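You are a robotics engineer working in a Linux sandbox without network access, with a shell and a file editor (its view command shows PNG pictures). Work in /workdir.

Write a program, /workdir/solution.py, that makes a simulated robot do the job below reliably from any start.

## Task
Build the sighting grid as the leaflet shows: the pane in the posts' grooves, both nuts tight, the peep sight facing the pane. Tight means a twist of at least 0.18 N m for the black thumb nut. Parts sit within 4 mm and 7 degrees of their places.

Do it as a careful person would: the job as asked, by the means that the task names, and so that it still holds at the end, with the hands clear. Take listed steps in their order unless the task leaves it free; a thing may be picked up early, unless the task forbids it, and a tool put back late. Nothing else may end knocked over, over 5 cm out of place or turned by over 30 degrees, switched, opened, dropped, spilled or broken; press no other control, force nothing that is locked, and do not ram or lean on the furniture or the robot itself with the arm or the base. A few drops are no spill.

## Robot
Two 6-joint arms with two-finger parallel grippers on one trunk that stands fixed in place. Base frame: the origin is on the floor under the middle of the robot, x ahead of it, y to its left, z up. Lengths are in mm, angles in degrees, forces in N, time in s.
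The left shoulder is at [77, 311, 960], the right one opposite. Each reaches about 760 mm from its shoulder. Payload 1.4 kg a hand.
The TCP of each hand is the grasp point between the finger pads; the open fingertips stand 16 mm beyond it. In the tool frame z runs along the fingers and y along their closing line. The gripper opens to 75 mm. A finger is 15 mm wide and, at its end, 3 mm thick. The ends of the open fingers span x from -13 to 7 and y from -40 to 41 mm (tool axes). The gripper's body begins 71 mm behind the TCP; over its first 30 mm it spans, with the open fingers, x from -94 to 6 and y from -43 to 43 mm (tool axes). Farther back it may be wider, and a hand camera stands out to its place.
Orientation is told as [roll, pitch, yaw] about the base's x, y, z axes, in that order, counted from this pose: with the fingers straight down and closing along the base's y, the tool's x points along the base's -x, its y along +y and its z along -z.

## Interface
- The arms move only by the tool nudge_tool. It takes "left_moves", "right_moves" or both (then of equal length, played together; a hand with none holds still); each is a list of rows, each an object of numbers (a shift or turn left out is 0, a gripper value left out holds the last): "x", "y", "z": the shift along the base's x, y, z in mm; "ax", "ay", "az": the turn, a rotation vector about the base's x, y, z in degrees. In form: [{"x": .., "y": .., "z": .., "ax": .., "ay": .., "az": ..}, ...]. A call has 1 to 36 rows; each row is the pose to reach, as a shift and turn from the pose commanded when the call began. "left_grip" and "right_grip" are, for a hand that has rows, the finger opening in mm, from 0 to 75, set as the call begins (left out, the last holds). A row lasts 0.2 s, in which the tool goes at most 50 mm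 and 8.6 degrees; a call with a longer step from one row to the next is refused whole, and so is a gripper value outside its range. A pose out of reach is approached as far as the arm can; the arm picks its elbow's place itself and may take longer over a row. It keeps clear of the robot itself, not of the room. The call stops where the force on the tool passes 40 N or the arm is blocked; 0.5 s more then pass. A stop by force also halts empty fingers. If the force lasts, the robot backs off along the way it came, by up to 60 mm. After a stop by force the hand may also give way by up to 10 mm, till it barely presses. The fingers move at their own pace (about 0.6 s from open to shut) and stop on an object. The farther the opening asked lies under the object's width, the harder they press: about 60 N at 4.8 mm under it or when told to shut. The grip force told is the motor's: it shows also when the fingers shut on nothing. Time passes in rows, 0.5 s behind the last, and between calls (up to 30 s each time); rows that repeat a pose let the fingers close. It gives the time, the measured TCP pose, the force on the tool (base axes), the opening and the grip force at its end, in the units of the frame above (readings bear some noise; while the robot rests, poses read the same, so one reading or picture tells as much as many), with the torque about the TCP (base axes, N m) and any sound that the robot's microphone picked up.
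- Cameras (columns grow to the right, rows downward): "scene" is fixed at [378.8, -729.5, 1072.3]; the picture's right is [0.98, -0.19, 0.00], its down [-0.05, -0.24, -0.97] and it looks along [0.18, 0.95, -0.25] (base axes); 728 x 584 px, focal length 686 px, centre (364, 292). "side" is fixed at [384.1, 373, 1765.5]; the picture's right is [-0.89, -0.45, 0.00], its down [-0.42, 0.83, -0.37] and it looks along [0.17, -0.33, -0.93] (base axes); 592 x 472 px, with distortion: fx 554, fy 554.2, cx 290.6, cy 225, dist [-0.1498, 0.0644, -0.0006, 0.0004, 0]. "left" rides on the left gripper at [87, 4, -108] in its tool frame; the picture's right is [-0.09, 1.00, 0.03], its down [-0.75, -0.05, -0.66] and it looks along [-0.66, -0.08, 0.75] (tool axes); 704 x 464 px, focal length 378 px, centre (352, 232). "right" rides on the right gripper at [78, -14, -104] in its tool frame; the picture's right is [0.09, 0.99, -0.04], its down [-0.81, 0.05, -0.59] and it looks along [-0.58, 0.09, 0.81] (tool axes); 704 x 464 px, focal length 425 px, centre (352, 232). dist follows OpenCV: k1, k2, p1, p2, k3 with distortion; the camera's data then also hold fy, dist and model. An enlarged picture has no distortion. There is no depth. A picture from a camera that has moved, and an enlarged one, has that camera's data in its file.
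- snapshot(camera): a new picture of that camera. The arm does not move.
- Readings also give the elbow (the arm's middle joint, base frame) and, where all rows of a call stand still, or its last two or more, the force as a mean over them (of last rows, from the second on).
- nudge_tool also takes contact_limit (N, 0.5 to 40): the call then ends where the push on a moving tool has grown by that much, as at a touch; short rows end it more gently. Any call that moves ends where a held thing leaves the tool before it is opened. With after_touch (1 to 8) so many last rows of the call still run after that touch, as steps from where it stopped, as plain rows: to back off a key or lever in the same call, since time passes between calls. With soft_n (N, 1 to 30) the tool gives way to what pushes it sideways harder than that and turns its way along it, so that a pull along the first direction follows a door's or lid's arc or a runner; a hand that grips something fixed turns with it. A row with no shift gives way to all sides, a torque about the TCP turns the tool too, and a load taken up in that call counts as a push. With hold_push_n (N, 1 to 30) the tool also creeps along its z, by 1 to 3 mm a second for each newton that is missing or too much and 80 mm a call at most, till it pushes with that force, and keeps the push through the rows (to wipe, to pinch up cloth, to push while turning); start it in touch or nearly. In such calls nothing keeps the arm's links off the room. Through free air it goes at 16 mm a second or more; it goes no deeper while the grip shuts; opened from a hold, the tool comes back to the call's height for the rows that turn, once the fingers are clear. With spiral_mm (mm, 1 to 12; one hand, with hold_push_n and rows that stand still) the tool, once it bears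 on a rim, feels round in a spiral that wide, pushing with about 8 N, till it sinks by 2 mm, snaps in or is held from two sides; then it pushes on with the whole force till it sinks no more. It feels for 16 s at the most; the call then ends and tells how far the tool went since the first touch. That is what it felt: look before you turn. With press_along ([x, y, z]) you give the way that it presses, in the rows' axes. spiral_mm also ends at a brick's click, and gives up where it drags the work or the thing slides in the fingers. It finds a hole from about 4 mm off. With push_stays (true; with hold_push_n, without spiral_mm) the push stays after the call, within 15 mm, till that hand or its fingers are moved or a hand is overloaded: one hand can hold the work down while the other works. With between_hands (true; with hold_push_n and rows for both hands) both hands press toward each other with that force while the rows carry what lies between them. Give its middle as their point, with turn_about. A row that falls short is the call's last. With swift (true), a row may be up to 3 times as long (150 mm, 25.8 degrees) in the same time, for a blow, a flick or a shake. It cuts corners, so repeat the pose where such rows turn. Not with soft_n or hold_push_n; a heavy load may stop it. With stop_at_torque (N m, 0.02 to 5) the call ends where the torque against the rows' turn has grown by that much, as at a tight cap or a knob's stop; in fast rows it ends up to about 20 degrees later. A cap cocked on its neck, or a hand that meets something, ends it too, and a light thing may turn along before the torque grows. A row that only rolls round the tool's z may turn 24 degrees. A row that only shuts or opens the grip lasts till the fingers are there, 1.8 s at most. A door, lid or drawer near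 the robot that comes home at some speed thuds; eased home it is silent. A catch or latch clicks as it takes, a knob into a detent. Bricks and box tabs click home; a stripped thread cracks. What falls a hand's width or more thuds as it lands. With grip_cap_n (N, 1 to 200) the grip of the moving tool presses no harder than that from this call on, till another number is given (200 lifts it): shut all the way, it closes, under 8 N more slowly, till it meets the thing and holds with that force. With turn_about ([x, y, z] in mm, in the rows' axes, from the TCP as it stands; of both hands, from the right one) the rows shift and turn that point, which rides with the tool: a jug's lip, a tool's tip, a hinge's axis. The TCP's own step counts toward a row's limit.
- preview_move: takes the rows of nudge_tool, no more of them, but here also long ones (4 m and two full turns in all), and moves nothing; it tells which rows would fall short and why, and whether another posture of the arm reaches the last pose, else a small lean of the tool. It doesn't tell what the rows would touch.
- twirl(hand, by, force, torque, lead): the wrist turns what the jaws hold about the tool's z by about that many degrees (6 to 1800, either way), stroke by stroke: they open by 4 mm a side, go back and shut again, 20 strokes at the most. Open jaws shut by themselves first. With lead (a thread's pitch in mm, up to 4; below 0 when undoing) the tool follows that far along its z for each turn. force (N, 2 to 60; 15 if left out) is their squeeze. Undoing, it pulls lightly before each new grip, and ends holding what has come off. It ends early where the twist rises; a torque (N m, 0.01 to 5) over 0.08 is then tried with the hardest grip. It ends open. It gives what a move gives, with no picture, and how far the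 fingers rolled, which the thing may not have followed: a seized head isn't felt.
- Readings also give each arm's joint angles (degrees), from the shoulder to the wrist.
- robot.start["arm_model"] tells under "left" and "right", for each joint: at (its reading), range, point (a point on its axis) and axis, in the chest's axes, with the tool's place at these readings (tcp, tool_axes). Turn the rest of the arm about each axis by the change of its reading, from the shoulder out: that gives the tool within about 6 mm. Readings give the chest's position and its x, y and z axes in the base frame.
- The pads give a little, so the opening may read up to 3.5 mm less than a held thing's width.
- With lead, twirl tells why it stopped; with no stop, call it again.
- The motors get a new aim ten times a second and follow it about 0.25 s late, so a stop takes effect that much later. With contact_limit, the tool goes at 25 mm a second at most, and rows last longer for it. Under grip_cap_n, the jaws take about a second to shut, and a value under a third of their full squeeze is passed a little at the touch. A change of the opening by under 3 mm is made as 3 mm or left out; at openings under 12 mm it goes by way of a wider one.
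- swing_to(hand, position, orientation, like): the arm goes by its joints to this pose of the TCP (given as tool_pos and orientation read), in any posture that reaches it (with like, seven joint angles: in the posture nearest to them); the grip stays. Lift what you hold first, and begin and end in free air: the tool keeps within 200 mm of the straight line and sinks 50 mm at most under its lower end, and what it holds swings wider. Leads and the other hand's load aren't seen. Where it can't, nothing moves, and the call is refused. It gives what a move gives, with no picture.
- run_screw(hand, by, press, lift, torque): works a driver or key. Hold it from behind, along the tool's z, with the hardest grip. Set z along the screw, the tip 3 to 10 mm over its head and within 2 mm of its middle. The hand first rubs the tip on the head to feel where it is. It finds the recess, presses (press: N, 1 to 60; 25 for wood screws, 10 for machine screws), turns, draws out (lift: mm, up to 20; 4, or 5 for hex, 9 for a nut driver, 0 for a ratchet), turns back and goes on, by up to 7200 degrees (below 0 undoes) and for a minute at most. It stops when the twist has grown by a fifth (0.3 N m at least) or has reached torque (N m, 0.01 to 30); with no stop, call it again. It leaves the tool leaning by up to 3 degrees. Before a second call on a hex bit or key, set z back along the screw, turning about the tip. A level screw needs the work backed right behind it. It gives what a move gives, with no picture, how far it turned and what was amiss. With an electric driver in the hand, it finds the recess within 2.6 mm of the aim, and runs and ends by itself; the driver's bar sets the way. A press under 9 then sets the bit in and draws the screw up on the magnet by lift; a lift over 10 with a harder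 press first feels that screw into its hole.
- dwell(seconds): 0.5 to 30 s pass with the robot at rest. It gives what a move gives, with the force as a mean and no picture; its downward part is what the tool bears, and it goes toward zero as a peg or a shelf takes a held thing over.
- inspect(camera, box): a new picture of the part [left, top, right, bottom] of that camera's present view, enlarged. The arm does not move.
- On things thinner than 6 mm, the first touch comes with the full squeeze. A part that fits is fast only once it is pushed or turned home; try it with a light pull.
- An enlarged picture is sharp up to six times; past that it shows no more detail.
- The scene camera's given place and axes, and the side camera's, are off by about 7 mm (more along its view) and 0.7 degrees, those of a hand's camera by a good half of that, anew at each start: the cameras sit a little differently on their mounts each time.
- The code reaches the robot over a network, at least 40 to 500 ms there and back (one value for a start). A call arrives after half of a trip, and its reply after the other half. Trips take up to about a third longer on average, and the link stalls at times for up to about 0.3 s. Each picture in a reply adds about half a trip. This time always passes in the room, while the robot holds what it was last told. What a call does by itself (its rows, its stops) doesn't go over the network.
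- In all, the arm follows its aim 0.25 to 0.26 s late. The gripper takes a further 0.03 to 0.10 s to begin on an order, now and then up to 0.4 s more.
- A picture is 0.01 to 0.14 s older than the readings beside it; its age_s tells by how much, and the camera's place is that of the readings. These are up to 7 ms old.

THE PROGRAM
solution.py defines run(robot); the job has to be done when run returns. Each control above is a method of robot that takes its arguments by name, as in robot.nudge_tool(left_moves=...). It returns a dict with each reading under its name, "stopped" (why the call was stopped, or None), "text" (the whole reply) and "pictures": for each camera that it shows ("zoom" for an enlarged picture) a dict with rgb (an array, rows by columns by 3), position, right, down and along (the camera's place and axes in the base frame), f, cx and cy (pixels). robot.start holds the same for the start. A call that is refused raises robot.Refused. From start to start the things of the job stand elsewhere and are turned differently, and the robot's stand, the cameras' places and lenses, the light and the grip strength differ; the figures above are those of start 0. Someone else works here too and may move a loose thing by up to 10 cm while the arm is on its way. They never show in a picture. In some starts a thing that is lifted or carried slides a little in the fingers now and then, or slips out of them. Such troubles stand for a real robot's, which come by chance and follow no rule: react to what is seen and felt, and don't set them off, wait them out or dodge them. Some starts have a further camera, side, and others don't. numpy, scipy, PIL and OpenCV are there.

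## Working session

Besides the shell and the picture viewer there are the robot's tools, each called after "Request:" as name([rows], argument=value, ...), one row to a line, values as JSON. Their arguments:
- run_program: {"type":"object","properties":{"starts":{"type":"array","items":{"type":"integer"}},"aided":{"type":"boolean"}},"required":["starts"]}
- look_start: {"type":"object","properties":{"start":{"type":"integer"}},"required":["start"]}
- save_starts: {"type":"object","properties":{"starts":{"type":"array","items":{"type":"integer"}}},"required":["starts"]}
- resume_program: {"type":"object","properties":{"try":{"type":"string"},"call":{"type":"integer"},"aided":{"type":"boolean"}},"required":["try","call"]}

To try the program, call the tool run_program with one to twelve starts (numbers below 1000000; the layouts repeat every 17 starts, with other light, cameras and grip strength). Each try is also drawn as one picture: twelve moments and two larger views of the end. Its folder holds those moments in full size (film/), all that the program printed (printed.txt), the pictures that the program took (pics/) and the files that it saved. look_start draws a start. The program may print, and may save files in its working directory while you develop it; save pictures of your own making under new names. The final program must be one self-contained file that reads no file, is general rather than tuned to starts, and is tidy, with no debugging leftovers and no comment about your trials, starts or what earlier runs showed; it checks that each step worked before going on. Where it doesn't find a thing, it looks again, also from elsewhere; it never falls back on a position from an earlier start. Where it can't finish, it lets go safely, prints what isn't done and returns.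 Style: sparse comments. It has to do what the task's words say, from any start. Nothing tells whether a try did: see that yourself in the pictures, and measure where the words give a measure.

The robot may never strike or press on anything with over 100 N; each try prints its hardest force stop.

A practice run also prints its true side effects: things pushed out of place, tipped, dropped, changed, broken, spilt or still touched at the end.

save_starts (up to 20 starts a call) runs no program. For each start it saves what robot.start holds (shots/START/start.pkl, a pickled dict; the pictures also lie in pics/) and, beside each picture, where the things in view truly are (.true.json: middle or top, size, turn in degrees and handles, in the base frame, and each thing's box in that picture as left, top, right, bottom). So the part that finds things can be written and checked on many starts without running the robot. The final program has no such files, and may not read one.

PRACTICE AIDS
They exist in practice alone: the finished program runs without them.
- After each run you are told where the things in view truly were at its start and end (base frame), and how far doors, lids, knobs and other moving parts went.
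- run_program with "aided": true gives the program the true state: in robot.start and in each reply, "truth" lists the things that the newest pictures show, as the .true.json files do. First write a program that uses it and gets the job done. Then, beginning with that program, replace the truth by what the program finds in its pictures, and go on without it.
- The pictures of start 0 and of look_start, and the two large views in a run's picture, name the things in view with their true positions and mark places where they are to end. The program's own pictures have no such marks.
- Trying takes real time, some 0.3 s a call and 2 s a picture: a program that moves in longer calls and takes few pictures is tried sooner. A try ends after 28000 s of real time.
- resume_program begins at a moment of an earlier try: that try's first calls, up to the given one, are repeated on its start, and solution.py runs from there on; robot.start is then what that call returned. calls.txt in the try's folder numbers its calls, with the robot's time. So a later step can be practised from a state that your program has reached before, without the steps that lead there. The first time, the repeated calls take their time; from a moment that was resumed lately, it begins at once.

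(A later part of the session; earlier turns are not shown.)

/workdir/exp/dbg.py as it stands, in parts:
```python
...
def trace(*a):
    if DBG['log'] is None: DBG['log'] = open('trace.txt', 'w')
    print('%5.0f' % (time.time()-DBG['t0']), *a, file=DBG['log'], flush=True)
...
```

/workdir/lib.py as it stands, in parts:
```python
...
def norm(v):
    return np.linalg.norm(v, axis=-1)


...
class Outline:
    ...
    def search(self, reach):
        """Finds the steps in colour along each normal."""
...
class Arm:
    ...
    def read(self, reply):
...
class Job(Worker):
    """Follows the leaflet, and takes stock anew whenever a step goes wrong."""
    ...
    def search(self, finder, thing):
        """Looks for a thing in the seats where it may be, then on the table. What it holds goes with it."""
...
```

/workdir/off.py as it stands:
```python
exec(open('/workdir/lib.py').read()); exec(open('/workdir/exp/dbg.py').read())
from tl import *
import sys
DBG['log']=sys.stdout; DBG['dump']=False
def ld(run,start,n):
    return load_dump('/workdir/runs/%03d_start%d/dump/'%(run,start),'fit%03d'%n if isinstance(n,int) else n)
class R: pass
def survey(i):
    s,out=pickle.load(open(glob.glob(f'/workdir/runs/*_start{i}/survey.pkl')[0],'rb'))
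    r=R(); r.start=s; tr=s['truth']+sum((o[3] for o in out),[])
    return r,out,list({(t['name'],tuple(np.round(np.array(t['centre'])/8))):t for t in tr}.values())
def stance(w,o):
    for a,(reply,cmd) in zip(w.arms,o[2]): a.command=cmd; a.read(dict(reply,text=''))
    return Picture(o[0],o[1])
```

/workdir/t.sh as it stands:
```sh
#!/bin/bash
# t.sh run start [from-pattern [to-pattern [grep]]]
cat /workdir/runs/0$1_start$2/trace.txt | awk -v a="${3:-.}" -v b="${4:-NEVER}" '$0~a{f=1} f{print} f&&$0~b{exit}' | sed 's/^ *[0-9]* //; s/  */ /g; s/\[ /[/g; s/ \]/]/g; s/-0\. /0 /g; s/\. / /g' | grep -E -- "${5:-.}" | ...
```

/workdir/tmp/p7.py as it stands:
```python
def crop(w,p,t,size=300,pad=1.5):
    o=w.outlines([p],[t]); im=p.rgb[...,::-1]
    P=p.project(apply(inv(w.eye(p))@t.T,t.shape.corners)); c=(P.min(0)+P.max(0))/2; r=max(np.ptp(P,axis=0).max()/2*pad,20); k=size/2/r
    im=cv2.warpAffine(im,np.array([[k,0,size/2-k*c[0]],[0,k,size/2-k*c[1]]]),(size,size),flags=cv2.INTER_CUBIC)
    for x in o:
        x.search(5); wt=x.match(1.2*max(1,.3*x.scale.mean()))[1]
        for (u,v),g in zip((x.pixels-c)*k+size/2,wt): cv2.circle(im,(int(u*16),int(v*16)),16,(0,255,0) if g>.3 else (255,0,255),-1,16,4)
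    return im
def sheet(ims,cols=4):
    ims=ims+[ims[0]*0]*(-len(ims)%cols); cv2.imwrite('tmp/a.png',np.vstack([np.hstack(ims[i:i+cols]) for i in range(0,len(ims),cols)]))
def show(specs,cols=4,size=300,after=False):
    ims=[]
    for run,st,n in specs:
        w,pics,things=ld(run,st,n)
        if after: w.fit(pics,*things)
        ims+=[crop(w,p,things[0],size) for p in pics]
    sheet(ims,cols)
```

View /workdir/tmp/a.png

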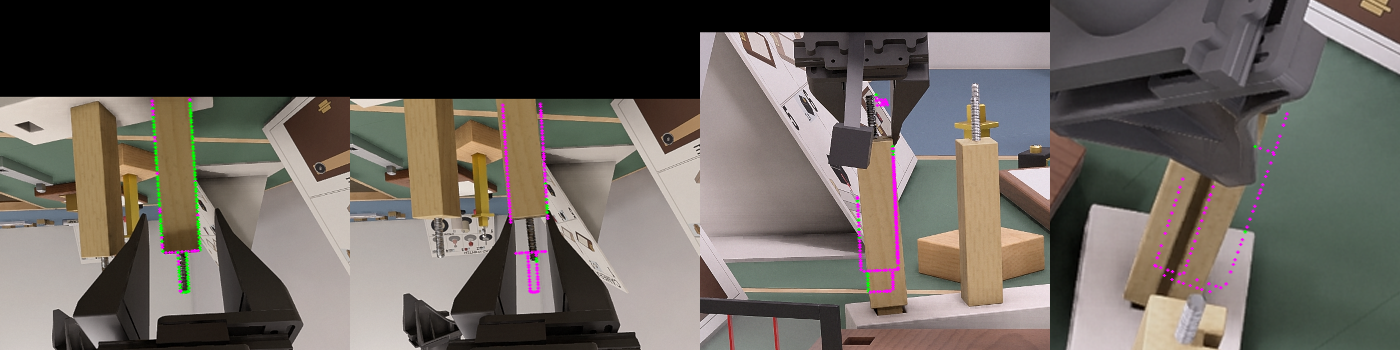

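```bash
cd /workdir
python3 - <<'E'
import glob,re,numpy as np
for d in sorted(glob.glob('runs/03[3-8]_start*/trace.txt')):
    L=open(d).read().split('\n'); what=''; out=[]
    for i,l in enumerate(L):
        if '=====' in l: what=l.split('=====')[1].split()[0]
        m=re.search(r' load ([\d.]+) ([-\d.]+)',l)
        if m:
            f=re.search(r'fit (\d+).*\[(.*)\]',L[i-1])
            if not f: continue
            v=np.array(f.group(2).split(),float)
            if float(m.group(2))>.25 and (np.linalg.norm(v[:3])>4 or np.linalg.norm(v[3:])>4): out.append('%s#%s s%s q%s %s'%(what,f.group(1),m.group(1),m.group(2),v.round().astype(int).tolist()))
    print(d[5:-10],'; '.join(out))
E
```

```text
033_start1 
033_start12 
033_start14 pane#173 s9 q0.43 [-2, -5, 0, 0, 0, 0]
033_start2 
033_start4 
033_start5 
033_start6 post#93 s0.5 q0.61 [4, 0, 4, 0, -1, 1]
033_start7 
034_start1 
035_start5 
036_start10 nut#202 s9 q0.3 [0, 0, -1, -4, 2, 0]
036_start11 pane#149 s0.5 q0.64 [0, -2, 5, 0, 0, 0]; peep#310 s4 q0.51 [0, 1, -4, 1, 0, 0]
036_start13 
036_start15 post#90 s4 q0.47 [1, -2, -4, -1, -1, 1]; post#91 s9 q0.46 [1, -2, -4, -1, -1, 1]
036_start16 
036_start4 
036_start8 
036_start9 
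037_start3 
038_start0 
038_start1 post#74 s4 q0.49 [-2, 0, -14, -3, 1, 0]
038_start12 
038_start14 pane#156 s9 q0.43 [1, -10, 1, 0, 0, 0]; pane#172 s4 q0.28 [0, 8, 1, 0, 0, -1]; pane#178 s9 q0.36 [0, 4, 1, 0, 0, 0]; pane#197 s4 q0.43 [0, 10, 0, 1, 0, 0]; pane#198 s9 q0.46 [0, 10, 0, 1, 0, 0]
038_start2 post#111 s9 q0.38 [-6, 2, -22, 1, 1, 0]
038_start3 
038_start51 
038_start6 post#92 s0.5 q0.55 [4, -1, 4, 0, -1, 1]
```

```bash
cd /workdir; export OMP_NUM_THREADS=1 OPENBLAS_NUM_THREADS=1; ./t.sh 38 14 '===== pane' 'RESULT' 'pane|load|aim|lower|enter|seen|home|hand|opening|grasp' | head -70; (cat tmp/p4.py tmp/p7.py; echo "show([(38,14,153),(38,14,154),(38,14,171)],5,300)")|python3 -
```

```text
===== pane in the grooves right 3.3 tilt 50 clock 242.7
 fit 135 all right base 0.71 lder 0.93 post 0.55 pane 0.15
 fit 137 pane ri:120/0.14 [0 0 0 0 0 0.]
 fit 138 pane ri:120/0.14 sc:163/0.11 si:93/0.49 [0 0 -0.1 0 0 0.]
 fit 139 pane ri:160/0.54 [0.1 -0.1 0.1 -0.1 0 0.]
at grasp [0.36 -0.62 -0.2 0 0.14 0.03]
opening 2.0 53.1
 fit 140 pane ri:146/0.52 sc:180/0.50 si:146/0.41 [0.5 0.3 1.4 0.2 -0.4 0.2]
 load 0.5 0.51
in hand [0.44 0.09 -1.22 -0.24 -0.03 -0.1] 2.0
 fit 146 pane ri:142/0.42 sc:199/0.39 si:89/0.30 le:89/0.92 le:200/0.30 [1.4 0.6 -1.6 0.1 0.2 0.1]
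 load 0.5 0.45
 fit 147 pane ri:141/0.32 sc:200/0.48 si:90/0.30 le:91/0.92 le:205/0.30 [1.4 0.5 -1.8 0.1 0.2 0.1]
 load 4 0.42
 fit 148 pane ri:145/0.57 sc:197/0.59 si:90/0.25 le:87/0.94 le:191/0.36 [0.7 0.9 -1.9 0.3 0.2 0.1]
 load 9 0.44
 fit 151 pane ri:147/0.63 sc:140/0.48 si:110/0.32 le:190/0.62 le:132/0.52 [-0.4 0.4 0.1 0.1 0 -0.1]
 load 0.5 0.55
 aim 9.483270933223377 [2.03 2.98 2.57 0.87 -0.69 0.34] doubt [0.13 0.17 0.14 0.1 0.05 0.09]
 fit 154 pane ri:145/0.51 sc:155/0.08 si:111/0.05 le:190/0.31 le:127/0.18 [-1.2 -0.1 0 -0.1 0.6 -0.2]
 load 0.5 0.3
 fit 155 pane ri:146/0.41 sc:153/0.29 si:116/0.34 le:197/0.48 le:131/0.32 [-1.4 -1.3 0.1 -0.5 0.2 0.2]
 load 4 0.35
 fit 156 pane ri:79/0.62 sc:168/0.12 si:90/0.28 le:188/0.64 le:85/0.77 [1 -10.3 0.7 -0.1 0.2 0.5]
 load 9 0.43
 aim 31.612823480376065 [-2.35 10.73 -1.7 0.55 -0.53 -0.63] doubt [0.13 0.17 0.21 0.12 0.05 0.09]
 fit 160 pane ri:142/0.48 sc:151/0.02 si:114/0.26 le:204/0.76 le:89/0.80 [-0.7 -1 0.3 -0.2 0 -0.5]
 load 0.5 0.46
 fit 161 pane ri:118/0.61 sc:154/0.07 si:120/0.09 le:201/0.57 le:104/0.29 [0 -3 -0.9 -1.2 -0.1 -0.2]
 load 4 0.32
 fit 162 pane ri:129/0.64 sc:155/0.08 si:106/0.20 le:202/0.72 le:109/0.63 [-0.3 -1.5 -0.1 -0.4 0.1 -0.2]
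 load 9 0.39
 aim 12.377438104726465 [-0.16 4.34 0.67 0.22 -0.74 0.39] doubt [0.27 0.21 0.28 0.17 0.07 0.19]
 fit 166 pane ri:77/0.69 sc:140/0.10 si:105/0.06 le:199/0.16 le:90/0.58 [-1 0.2 0.3 -0.1 0.4 0.8]
 load 0.5 0.27
 fit 167 pane ri:134/0.64 sc:152/0.06 si:94/0.07 le:194/0.09 le:111/0.11 [-1 10.5 0.3 0.1 -0.1 -0.2]
 load 4 0.14
 fit 168 pane ri:83/0.69 sc:143/0.07 si:112/0.01 le:187/0.22 le:77/0.61 [1.3 -19.4 -1.2 -1.1 0.2 -0.4]
 load 9 0.17
 aim 16.553167096257614 [1.86 -5.21 -0.66 -0.63 -1.54 -1.38] doubt [0.26 0.48 0.33 0.19 0.09 0.21]
 lower [2.65 3.14] [-0.94 -0.03 -2.89 0.3 -0.94 -0.04]
 lower [2.48 2.96] [0.08 0.1 -2.72 0.32 -1.16 0.]
 lower [2.26 2.7] [-0.03 -0.9 -2.48 0.29 -1.09 -0.09]
 lower [2.06 2.44] [0.03 -0.79 -2.25 0.27 -1.15 -0.06]
 entered [1.96 0.47]
 fit 171 pane ri:124/0.69 sc:149/0.04 si:88/0.28 le:225/0.26 le:104/0.35 [0.9 -0.1 0.4 0 -0.2 -0.7]
 load 0.5 0.38
 fit 172 pane ri:141/0.66 sc:159/0.41 si:82/0.04 le:214/0.19 le:110/0.28 [-0.3 7.7 1.2 0.3 -0.5 -0.7]
 load 4 0.28
 fit 173 pane ri:147/0.66 sc:161/0.36 si:81/0.08 le:222/0.10 le:112/0.14 [-0.2 8 1.3 0.5 -0.3 -0.8]
 load 9 0.22
 seen [2.19 0.63] [-0.67 -0.03 1.41 0.77 -1.26 1.87]
 fit 176 pane ri:142/0.72 sc:155/0.45 si:117/0.09 le:217/0.33 le:110/0.32 [-0.2 3.2 0.9 0.5 0.1 0.1]
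 load 0.5 0.41
 fit 177 pane ri:128/0.61 sc:153/0.41 si:117/0.04 le:221/0.34 le:112/0.35 [-0.3 3.8 0.8 0.7 0.1 0.1]
 load 4 0.31
 fit 178 pane ri:144/0.70 sc:153/0.40 si:117/0.05 le:216/0.33 le:112/0.49 [-0.3 3.9 0.9 0.4 0 0.1]
 load 9 0.36
 aim 11.630772677497983 [3.41 -1.99 -1.18 0.07 -1.12 -0.09] doubt [0.24 0.28 0.23 0.15 0.07 0.2]
 fit 181 pane ri:126/0.75 sc:151/0.10 si:116/0.06 le:221/0.33 le:112/0.74 [0 -0.2 -0.2 -0.1 0 -0.]
 load 0.5 0.39
 fit 182 pane ri:126/0.75 sc:151/0.10 si:116/0.07 le:221/0.33 le:112/0.74 [0 -0.3 -0.2 -0.1 0 -0.]
 load 4 0.31
 fit 183 pane ri:143/0.72 sc:153/0.09 si:115/0.07 le:221/0.33 le:112/0.74 [0 -0.2 -0.1 0 0 -0.]
 load 9 0.3
 aim 9.228006102333643 [3.17 0.43 -0.15 0.52 -0.73 -0.1] doubt [0.21 0.36 0.24 0.13 0.06 0.16]
 fit 186 pane ri:82/0.66 sc:152/0.09 si:119/0.07 le:208/0.36 le:106/0.66 [-1.1 0.1 0 0.1 0.4 0.1]
 load 0.5 0.35
 fit 187 pane ri:109/0.59 sc:154/0.10 si:114/0.21 le:195/0.38 le:100/0.23 [0.4 -4.9 -2.4 -2.4 -0.3 0.2]
 load 4 0.24
```

View /workdir/tmp/a.png

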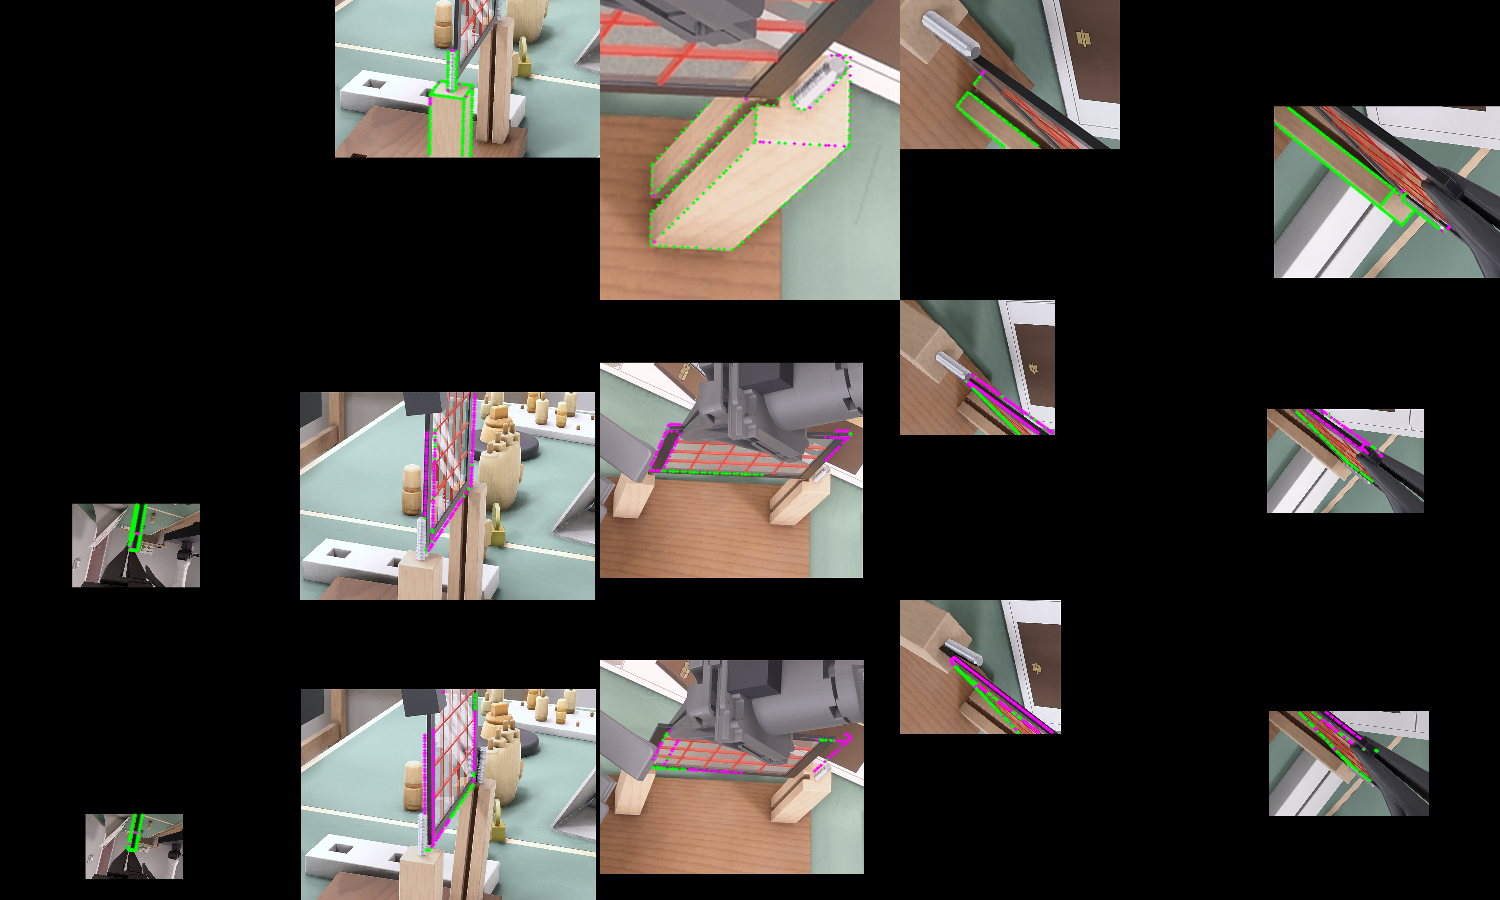

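```bash
cd /workdir; export OMP_NUM_THREADS=1 OPENBLAS_NUM_THREADS=1; cat src/30_vision.py | sed -n 60,171p; (cat tmp/p4.py tmp/p7.py; echo "
for n in (146,151,154,160,166):
    w,pics,(t,)=ld(38,14,n); a=w.arms[1]; print(n,a.q/DEG,(a.command-a.joints.read)/DEG,a.opening)
ims=[]
for n in (151,154):
    w,pics,(t,)=ld(38,14,n); T0=t.T
    if n==154: t.loosen(spread(2,2),w.arms[1].T)
    w.fit(pics,t); print(w.agreement(pics,t), step_between(T0,t.T)/U6, w.arms[0].camera.place, t.place)
    for p in pics[:3]:
        im=p.rgb[...,::-1].copy()
        for o in w.outlines([p],[t]):
            for u,v in o.pixels: cv2.circle(im,(int(u*16),int(v*16)),16,(255,0,255),-1,16,4)
        ims.append(cv2.resize(im,(520,400)))
sheet(ims,3)
")|python3 -
```

```text
    rays, centres = np.float32(points - eye), np.float32(balls[:, :3] - eye)
    along = unit(rays) @ centres.T
    reach = np.clip(along, 0, norm(rays)[:, None])
    return (reach * (2 * along - reach) > np.float32((centres ** 2).sum(1) - balls[:, 3] ** 2)).any(1)


def hidden(eye, points, solids, balls):
    """Whether any of the solids (shape, pose, margin) or balls lies between the eye and each point."""
    covered, rays = behind_balls(eye, points, balls), unit(points - eye)
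    for shape, T, margin in solids:
        middle = at(T, shape.middle) - eye
        near = np.flatnonzero(~covered & (middle @ middle - (rays @ middle) ** 2 < (shape.radius + 2 * abs(margin)) ** 2))
        if len(near):
            local_eye, local = at(inv(T), eye), apply(inv(T), points[near])
            covered[near] = np.any([solid.blocks(local_eye, local, margin) for solid in shape.solids], 0)
    return covered


class Outline:
    """The edges of one part where a picture should show them."""

    def __init__(self, picture, eye, shape, T, solids, balls, gap=5.0):
        self.picture = picture
        e = shape.edges
        M = inv(eye) @ T
        points = apply(M, e[:, :3])
        to_eye = unit(inv(M)[:3, 3] - e[:, :3])
        face1, face2 = (to_eye * e[:, 6:9]).sum(1), (to_eye * e[:, 9:12]).sum(1)
        contour = face1 * face2 <= 0
        pixels = picture.project(points)
        length = norm(picture.project(points + 0.1 * e[:, 3:6] @ M[:3, :3].T) - pixels) * 10 * e[:, 16]
        keep = contour | ((np.minimum(face1, face2) > 0.12) & (e[:, 15] == 0))
        keep &= (points[:, 2] > 20) & picture.holds(pixels, 4)
        gap = np.clip(length[keep].sum() / 60, 2.0, max(gap, length[keep].sum() / 400))
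        keep &= np.arange(len(e)) * 0.618034 % 1 < length / gap
        index = np.flatnonzero(keep)
        index = index[~hidden(eye[:3, 3], apply(T, e[index, :3]), solids, balls)]
        self.points, self.tangents = e[index, :3], e[index, 3:6]
        self.dark = e[index, 12:15]
        self.place(eye, T)

    def __len__(self):
        return len(self.points)

    def place(self, eye, T):
        """Sets the pixels, their normals, and how they move with a step of the part."""
        lever = self.points @ T[:3, :3].T
        points = (lever + T[:3, 3] - eye[:3, 3]) @ eye[:3, :3]
        self.pixels = self.picture.project(points)
        depth = np.maximum(points[:, 2:], 1.0)
        slide = (eye[:3, :2].T - (points[:, :2] / depth)[:, :, None] * eye[:3, 2]) * (self.picture.f / depth)[:, :, None]
        self.scale = self.picture.f / depth[:, 0]
        self.flow = np.concatenate([slide, np.cross(lever[:, None], slide)], 2)
        along = unit(np.einsum("nij,nj->ni", slide, self.tangents @ T[:3, :3].T))
        self.normals = np.c_[-along[:, 1], along[:, 0]]
        self.rows = np.einsum("ni,nij->nj", self.normals, self.flow)
        self.polarity = np.sign((self.rows[:, :3] * (self.dark @ T[:3, :3].T)).sum(1))

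    def search(self, reach):
        """Finds the steps in colour along each normal."""
        self.offsets = np.arange(-reach - 2, reach + 3, dtype=float)
        across = self.pixels[:, None] + self.offsets[:, None] * self.normals[:, None]
        along = np.c_[self.normals[:, 1], -self.normals[:, 0]][:, None]
        profile = np.mean([cv2.remap(self.picture.smooth, np.float32(across + k * along), None, cv2.INTER_LINEAR,
                                     borderMode=cv2.BORDER_REPLICATE) for k in (-1.5, 0, 1.5)], 0)
        slope = (profile[:, 2:] - profile[:, :-2]) / 2
        size = norm(slope)
        before, here, after = size[:, :-2], size[:, 1:-1], size[:, 2:]
        peak = (here >= before) & (here > after) & (slope[:, 1:-1].sum(2) * self.polarity[:, None] <= 0)
        self.strength = peak * np.clip((here - 2) / 7, 0, 1) * np.sqrt(here / (here.max(1, keepdims=True) + 1e-6))
        self.offsets = self.offsets[2:-2] + peak * (before - after) / np.minimum(2 * (before + after - 2 * here), -1e-6)
        self.origin = self.pixels

    def match(self, width):
        """For each point, the way to the likeliest step and how well that fits."""
        way = self.offsets - ((self.pixels - self.origin) * self.normals).sum(1)[:, None]
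        weight = self.strength / (1 + (way / width) ** 2) ** 2
        best = np.arange(len(way)), weight.argmax(1)
        return way[best], weight[best]

    def evidence(self, width):
        """The normal equations for a step of the part, and the share found of its worst direction of edges."""
        way, weight = self.match(width * max(1.0, 0.3 * self.scale.mean()))
        found, sought = (self.normals.T @ (self.normals * w[:, None]) + 2 * w.mean() * np.eye(2)
                         for w in (weight, np.ones(len(self))))
        self.quality = np.linalg.eigvals(np.linalg.solve(sought, found)).real.min()
        weight = weight * min(0.5, 30 / len(self)) / (0.4 ** 2 + (0.15 * self.scale) ** 2)
        return self.rows.T @ (self.rows * weight[:, None]), self.rows.T @ (weight * way), self.quality


def best_shift(outlines, flows, rng):
    """The mix of the modes in flows (each one standard deviation) that lays the outlines best on edges."""
    across = np.vstack([np.einsum("ni,nij->nj", o.normals, flow) for o, flow in zip(outlines, flows)])
    power, modes = np.linalg.eigh(across.T @ across / len(across))
    size, modes = np.sqrt(np.maximum(power[:-9:-1], 1e-9)), modes[:, :-9:-1]
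    if size[0] < 0.8:
        return np.zeros(len(modes))
    telling = ((across @ modes) ** 2 / (size ** 2 + 0.5)).sum(1) + 0.2
    picks = np.split(rng.random(len(across)) < 170 * telling / telling.sum(), np.cumsum([len(o) for o in outlines])[:-1])
    flows = [np.float32(flow[pick] @ modes).reshape(-1, len(size)).T for flow, pick in zip(flows, picks)]
    reach = np.clip(size[0] / 1.8, 3, 14)
    tries = rng.normal(size=(int(np.clip(40 * np.prod(1 + 2 * size / reach), 300, 6000)), len(size))) * 1.3
    tries[0] = 0
    while True:
        score = np.hstack([o.picture.edge_score(np.float32(o.pixels[pick]) + (np.float32(tries) @ flow).reshape(len(tries), -1, 2),
                                                o.normals[pick], reach)
                           for o, flow, pick in zip(outlines, flows, picks)]).mean(1)
        best = tries[np.argsort(0.004 * (tries ** 2).sum(1) - score)[:16]]
        if reach <= 2.0:
            return modes @ best[0]
        tries = np.vstack([best, np.repeat(best, 30, 0) + rng.normal(size=(480, len(size))) * np.minimum(0.25 * reach / size, 0.6)])
        reach *= 0.8
146 [ 26.72  37.2   58.36  62.27 -44.57 -59.24] [ 0.28 -0.5   0.07 -0.28 -0.47  0.14] 2.0
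151 [ 25.49  45.77  47.8   65.83 -44.67 -60.53] [ 0.18 -0.57 -0.37 -0.05 -0.53 -0.13] 2.0
154 [ 25.47  46.95  44.98  67.4  -45.07 -61.15] [ 0.29 -0.25 -0.06 -0.22  0.04  0.17] 2.0
160 [ 26.37  46.72  46.02  64.8  -44.95 -58.64] [ 0.18 -0.33 -0.04 -0.07 -0.08 -0.02] 2.2
166 [ 26.51  47.57  44.48  65.29 -45.96 -58.5 ] [ 0.21 -0.34 -0.23  0.29  0.33  0.01] 2.2
0.5498269655339849 [-0.44  0.38  0.12  0.13 -0.02 -0.07] [ 447.38  233.69 1135.43] [499.12 -42.4  875.87]
0.35638359950824033 [-0.13 -4.35 -0.18 -0.67 -0.1   0.55] [ 447.42  233.48 1135.48] [502.38 -44.39 879.25]
```

View /workdir/tmp/a.png

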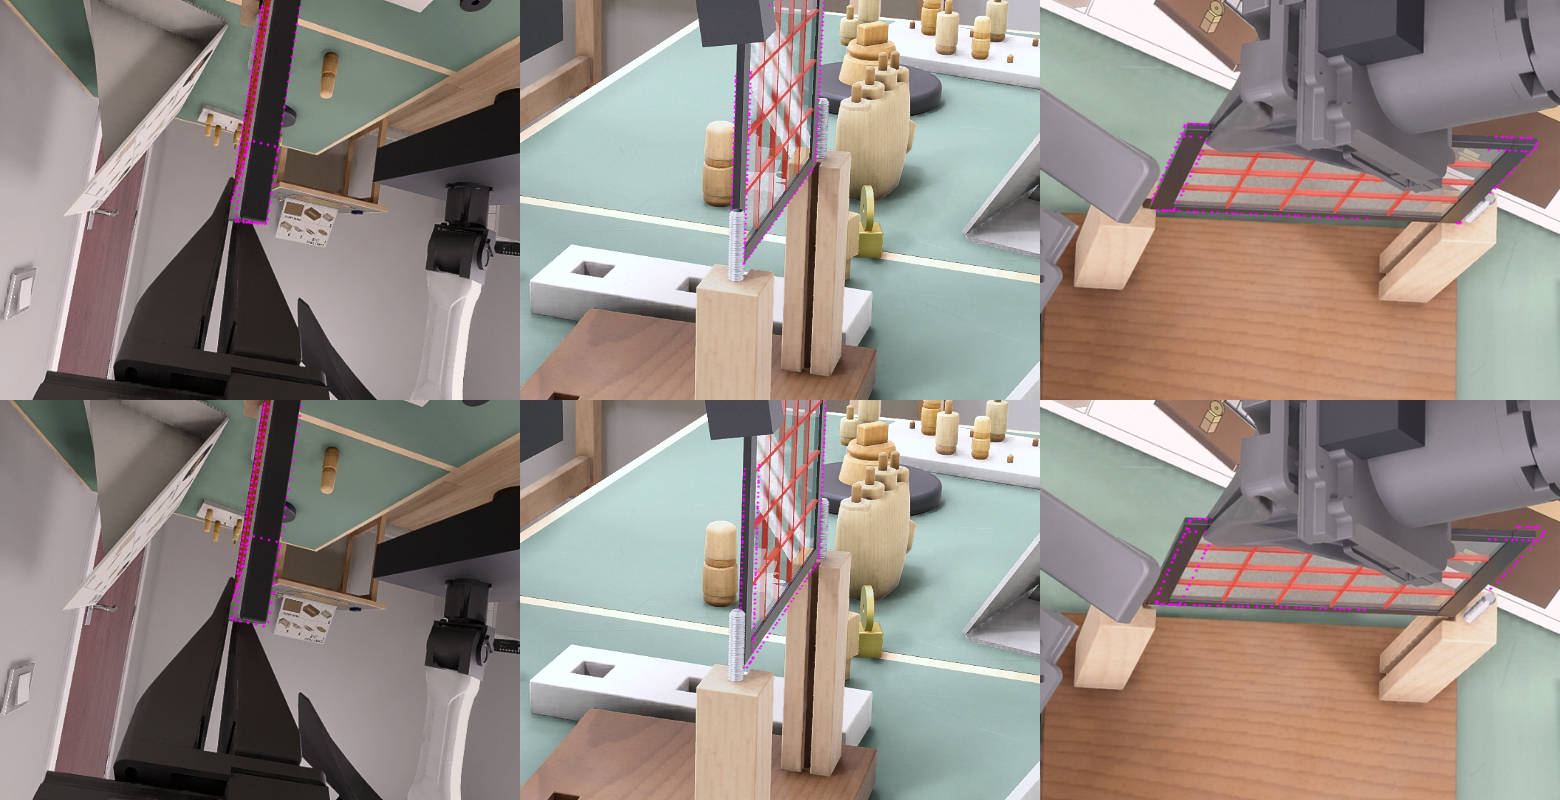

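```bash
cd /workdir && wc -l src/*.py && ls runs | tail -30 && df -h . | tail -1
```

```text
   112 src/10_geom.py
    60 src/15_kin.py
   107 src/20_shapes.py
    67 src/25_parts.py
   171 src/30_vision.py
   189 src/40_belief.py
   231 src/50_arm.py
   175 src/60_world.py
   222 src/65_search.py
   150 src/70_plan.py
    88 src/75_seats.py
    85 src/78_choice.py
   260 src/80_work.py
   100 src/85_screw.py
   106 src/87_tow.py
   243 src/90_job.py
  2366 total
032_start12
032_start2
032_start8
033_start1
033_start12
033_start14
033_start2
033_start4
033_start5
033_start6
033_start7
034_start1
035_start5
036_start10
036_start11
036_start13
036_start15
036_start16
036_start4
036_start8
036_start9
037_start3
038_start0
038_start1
038_start12
038_start14
038_start2
038_start3
038_start51
038_start6
/dev/vda        252G   16G   66G  20% /
```

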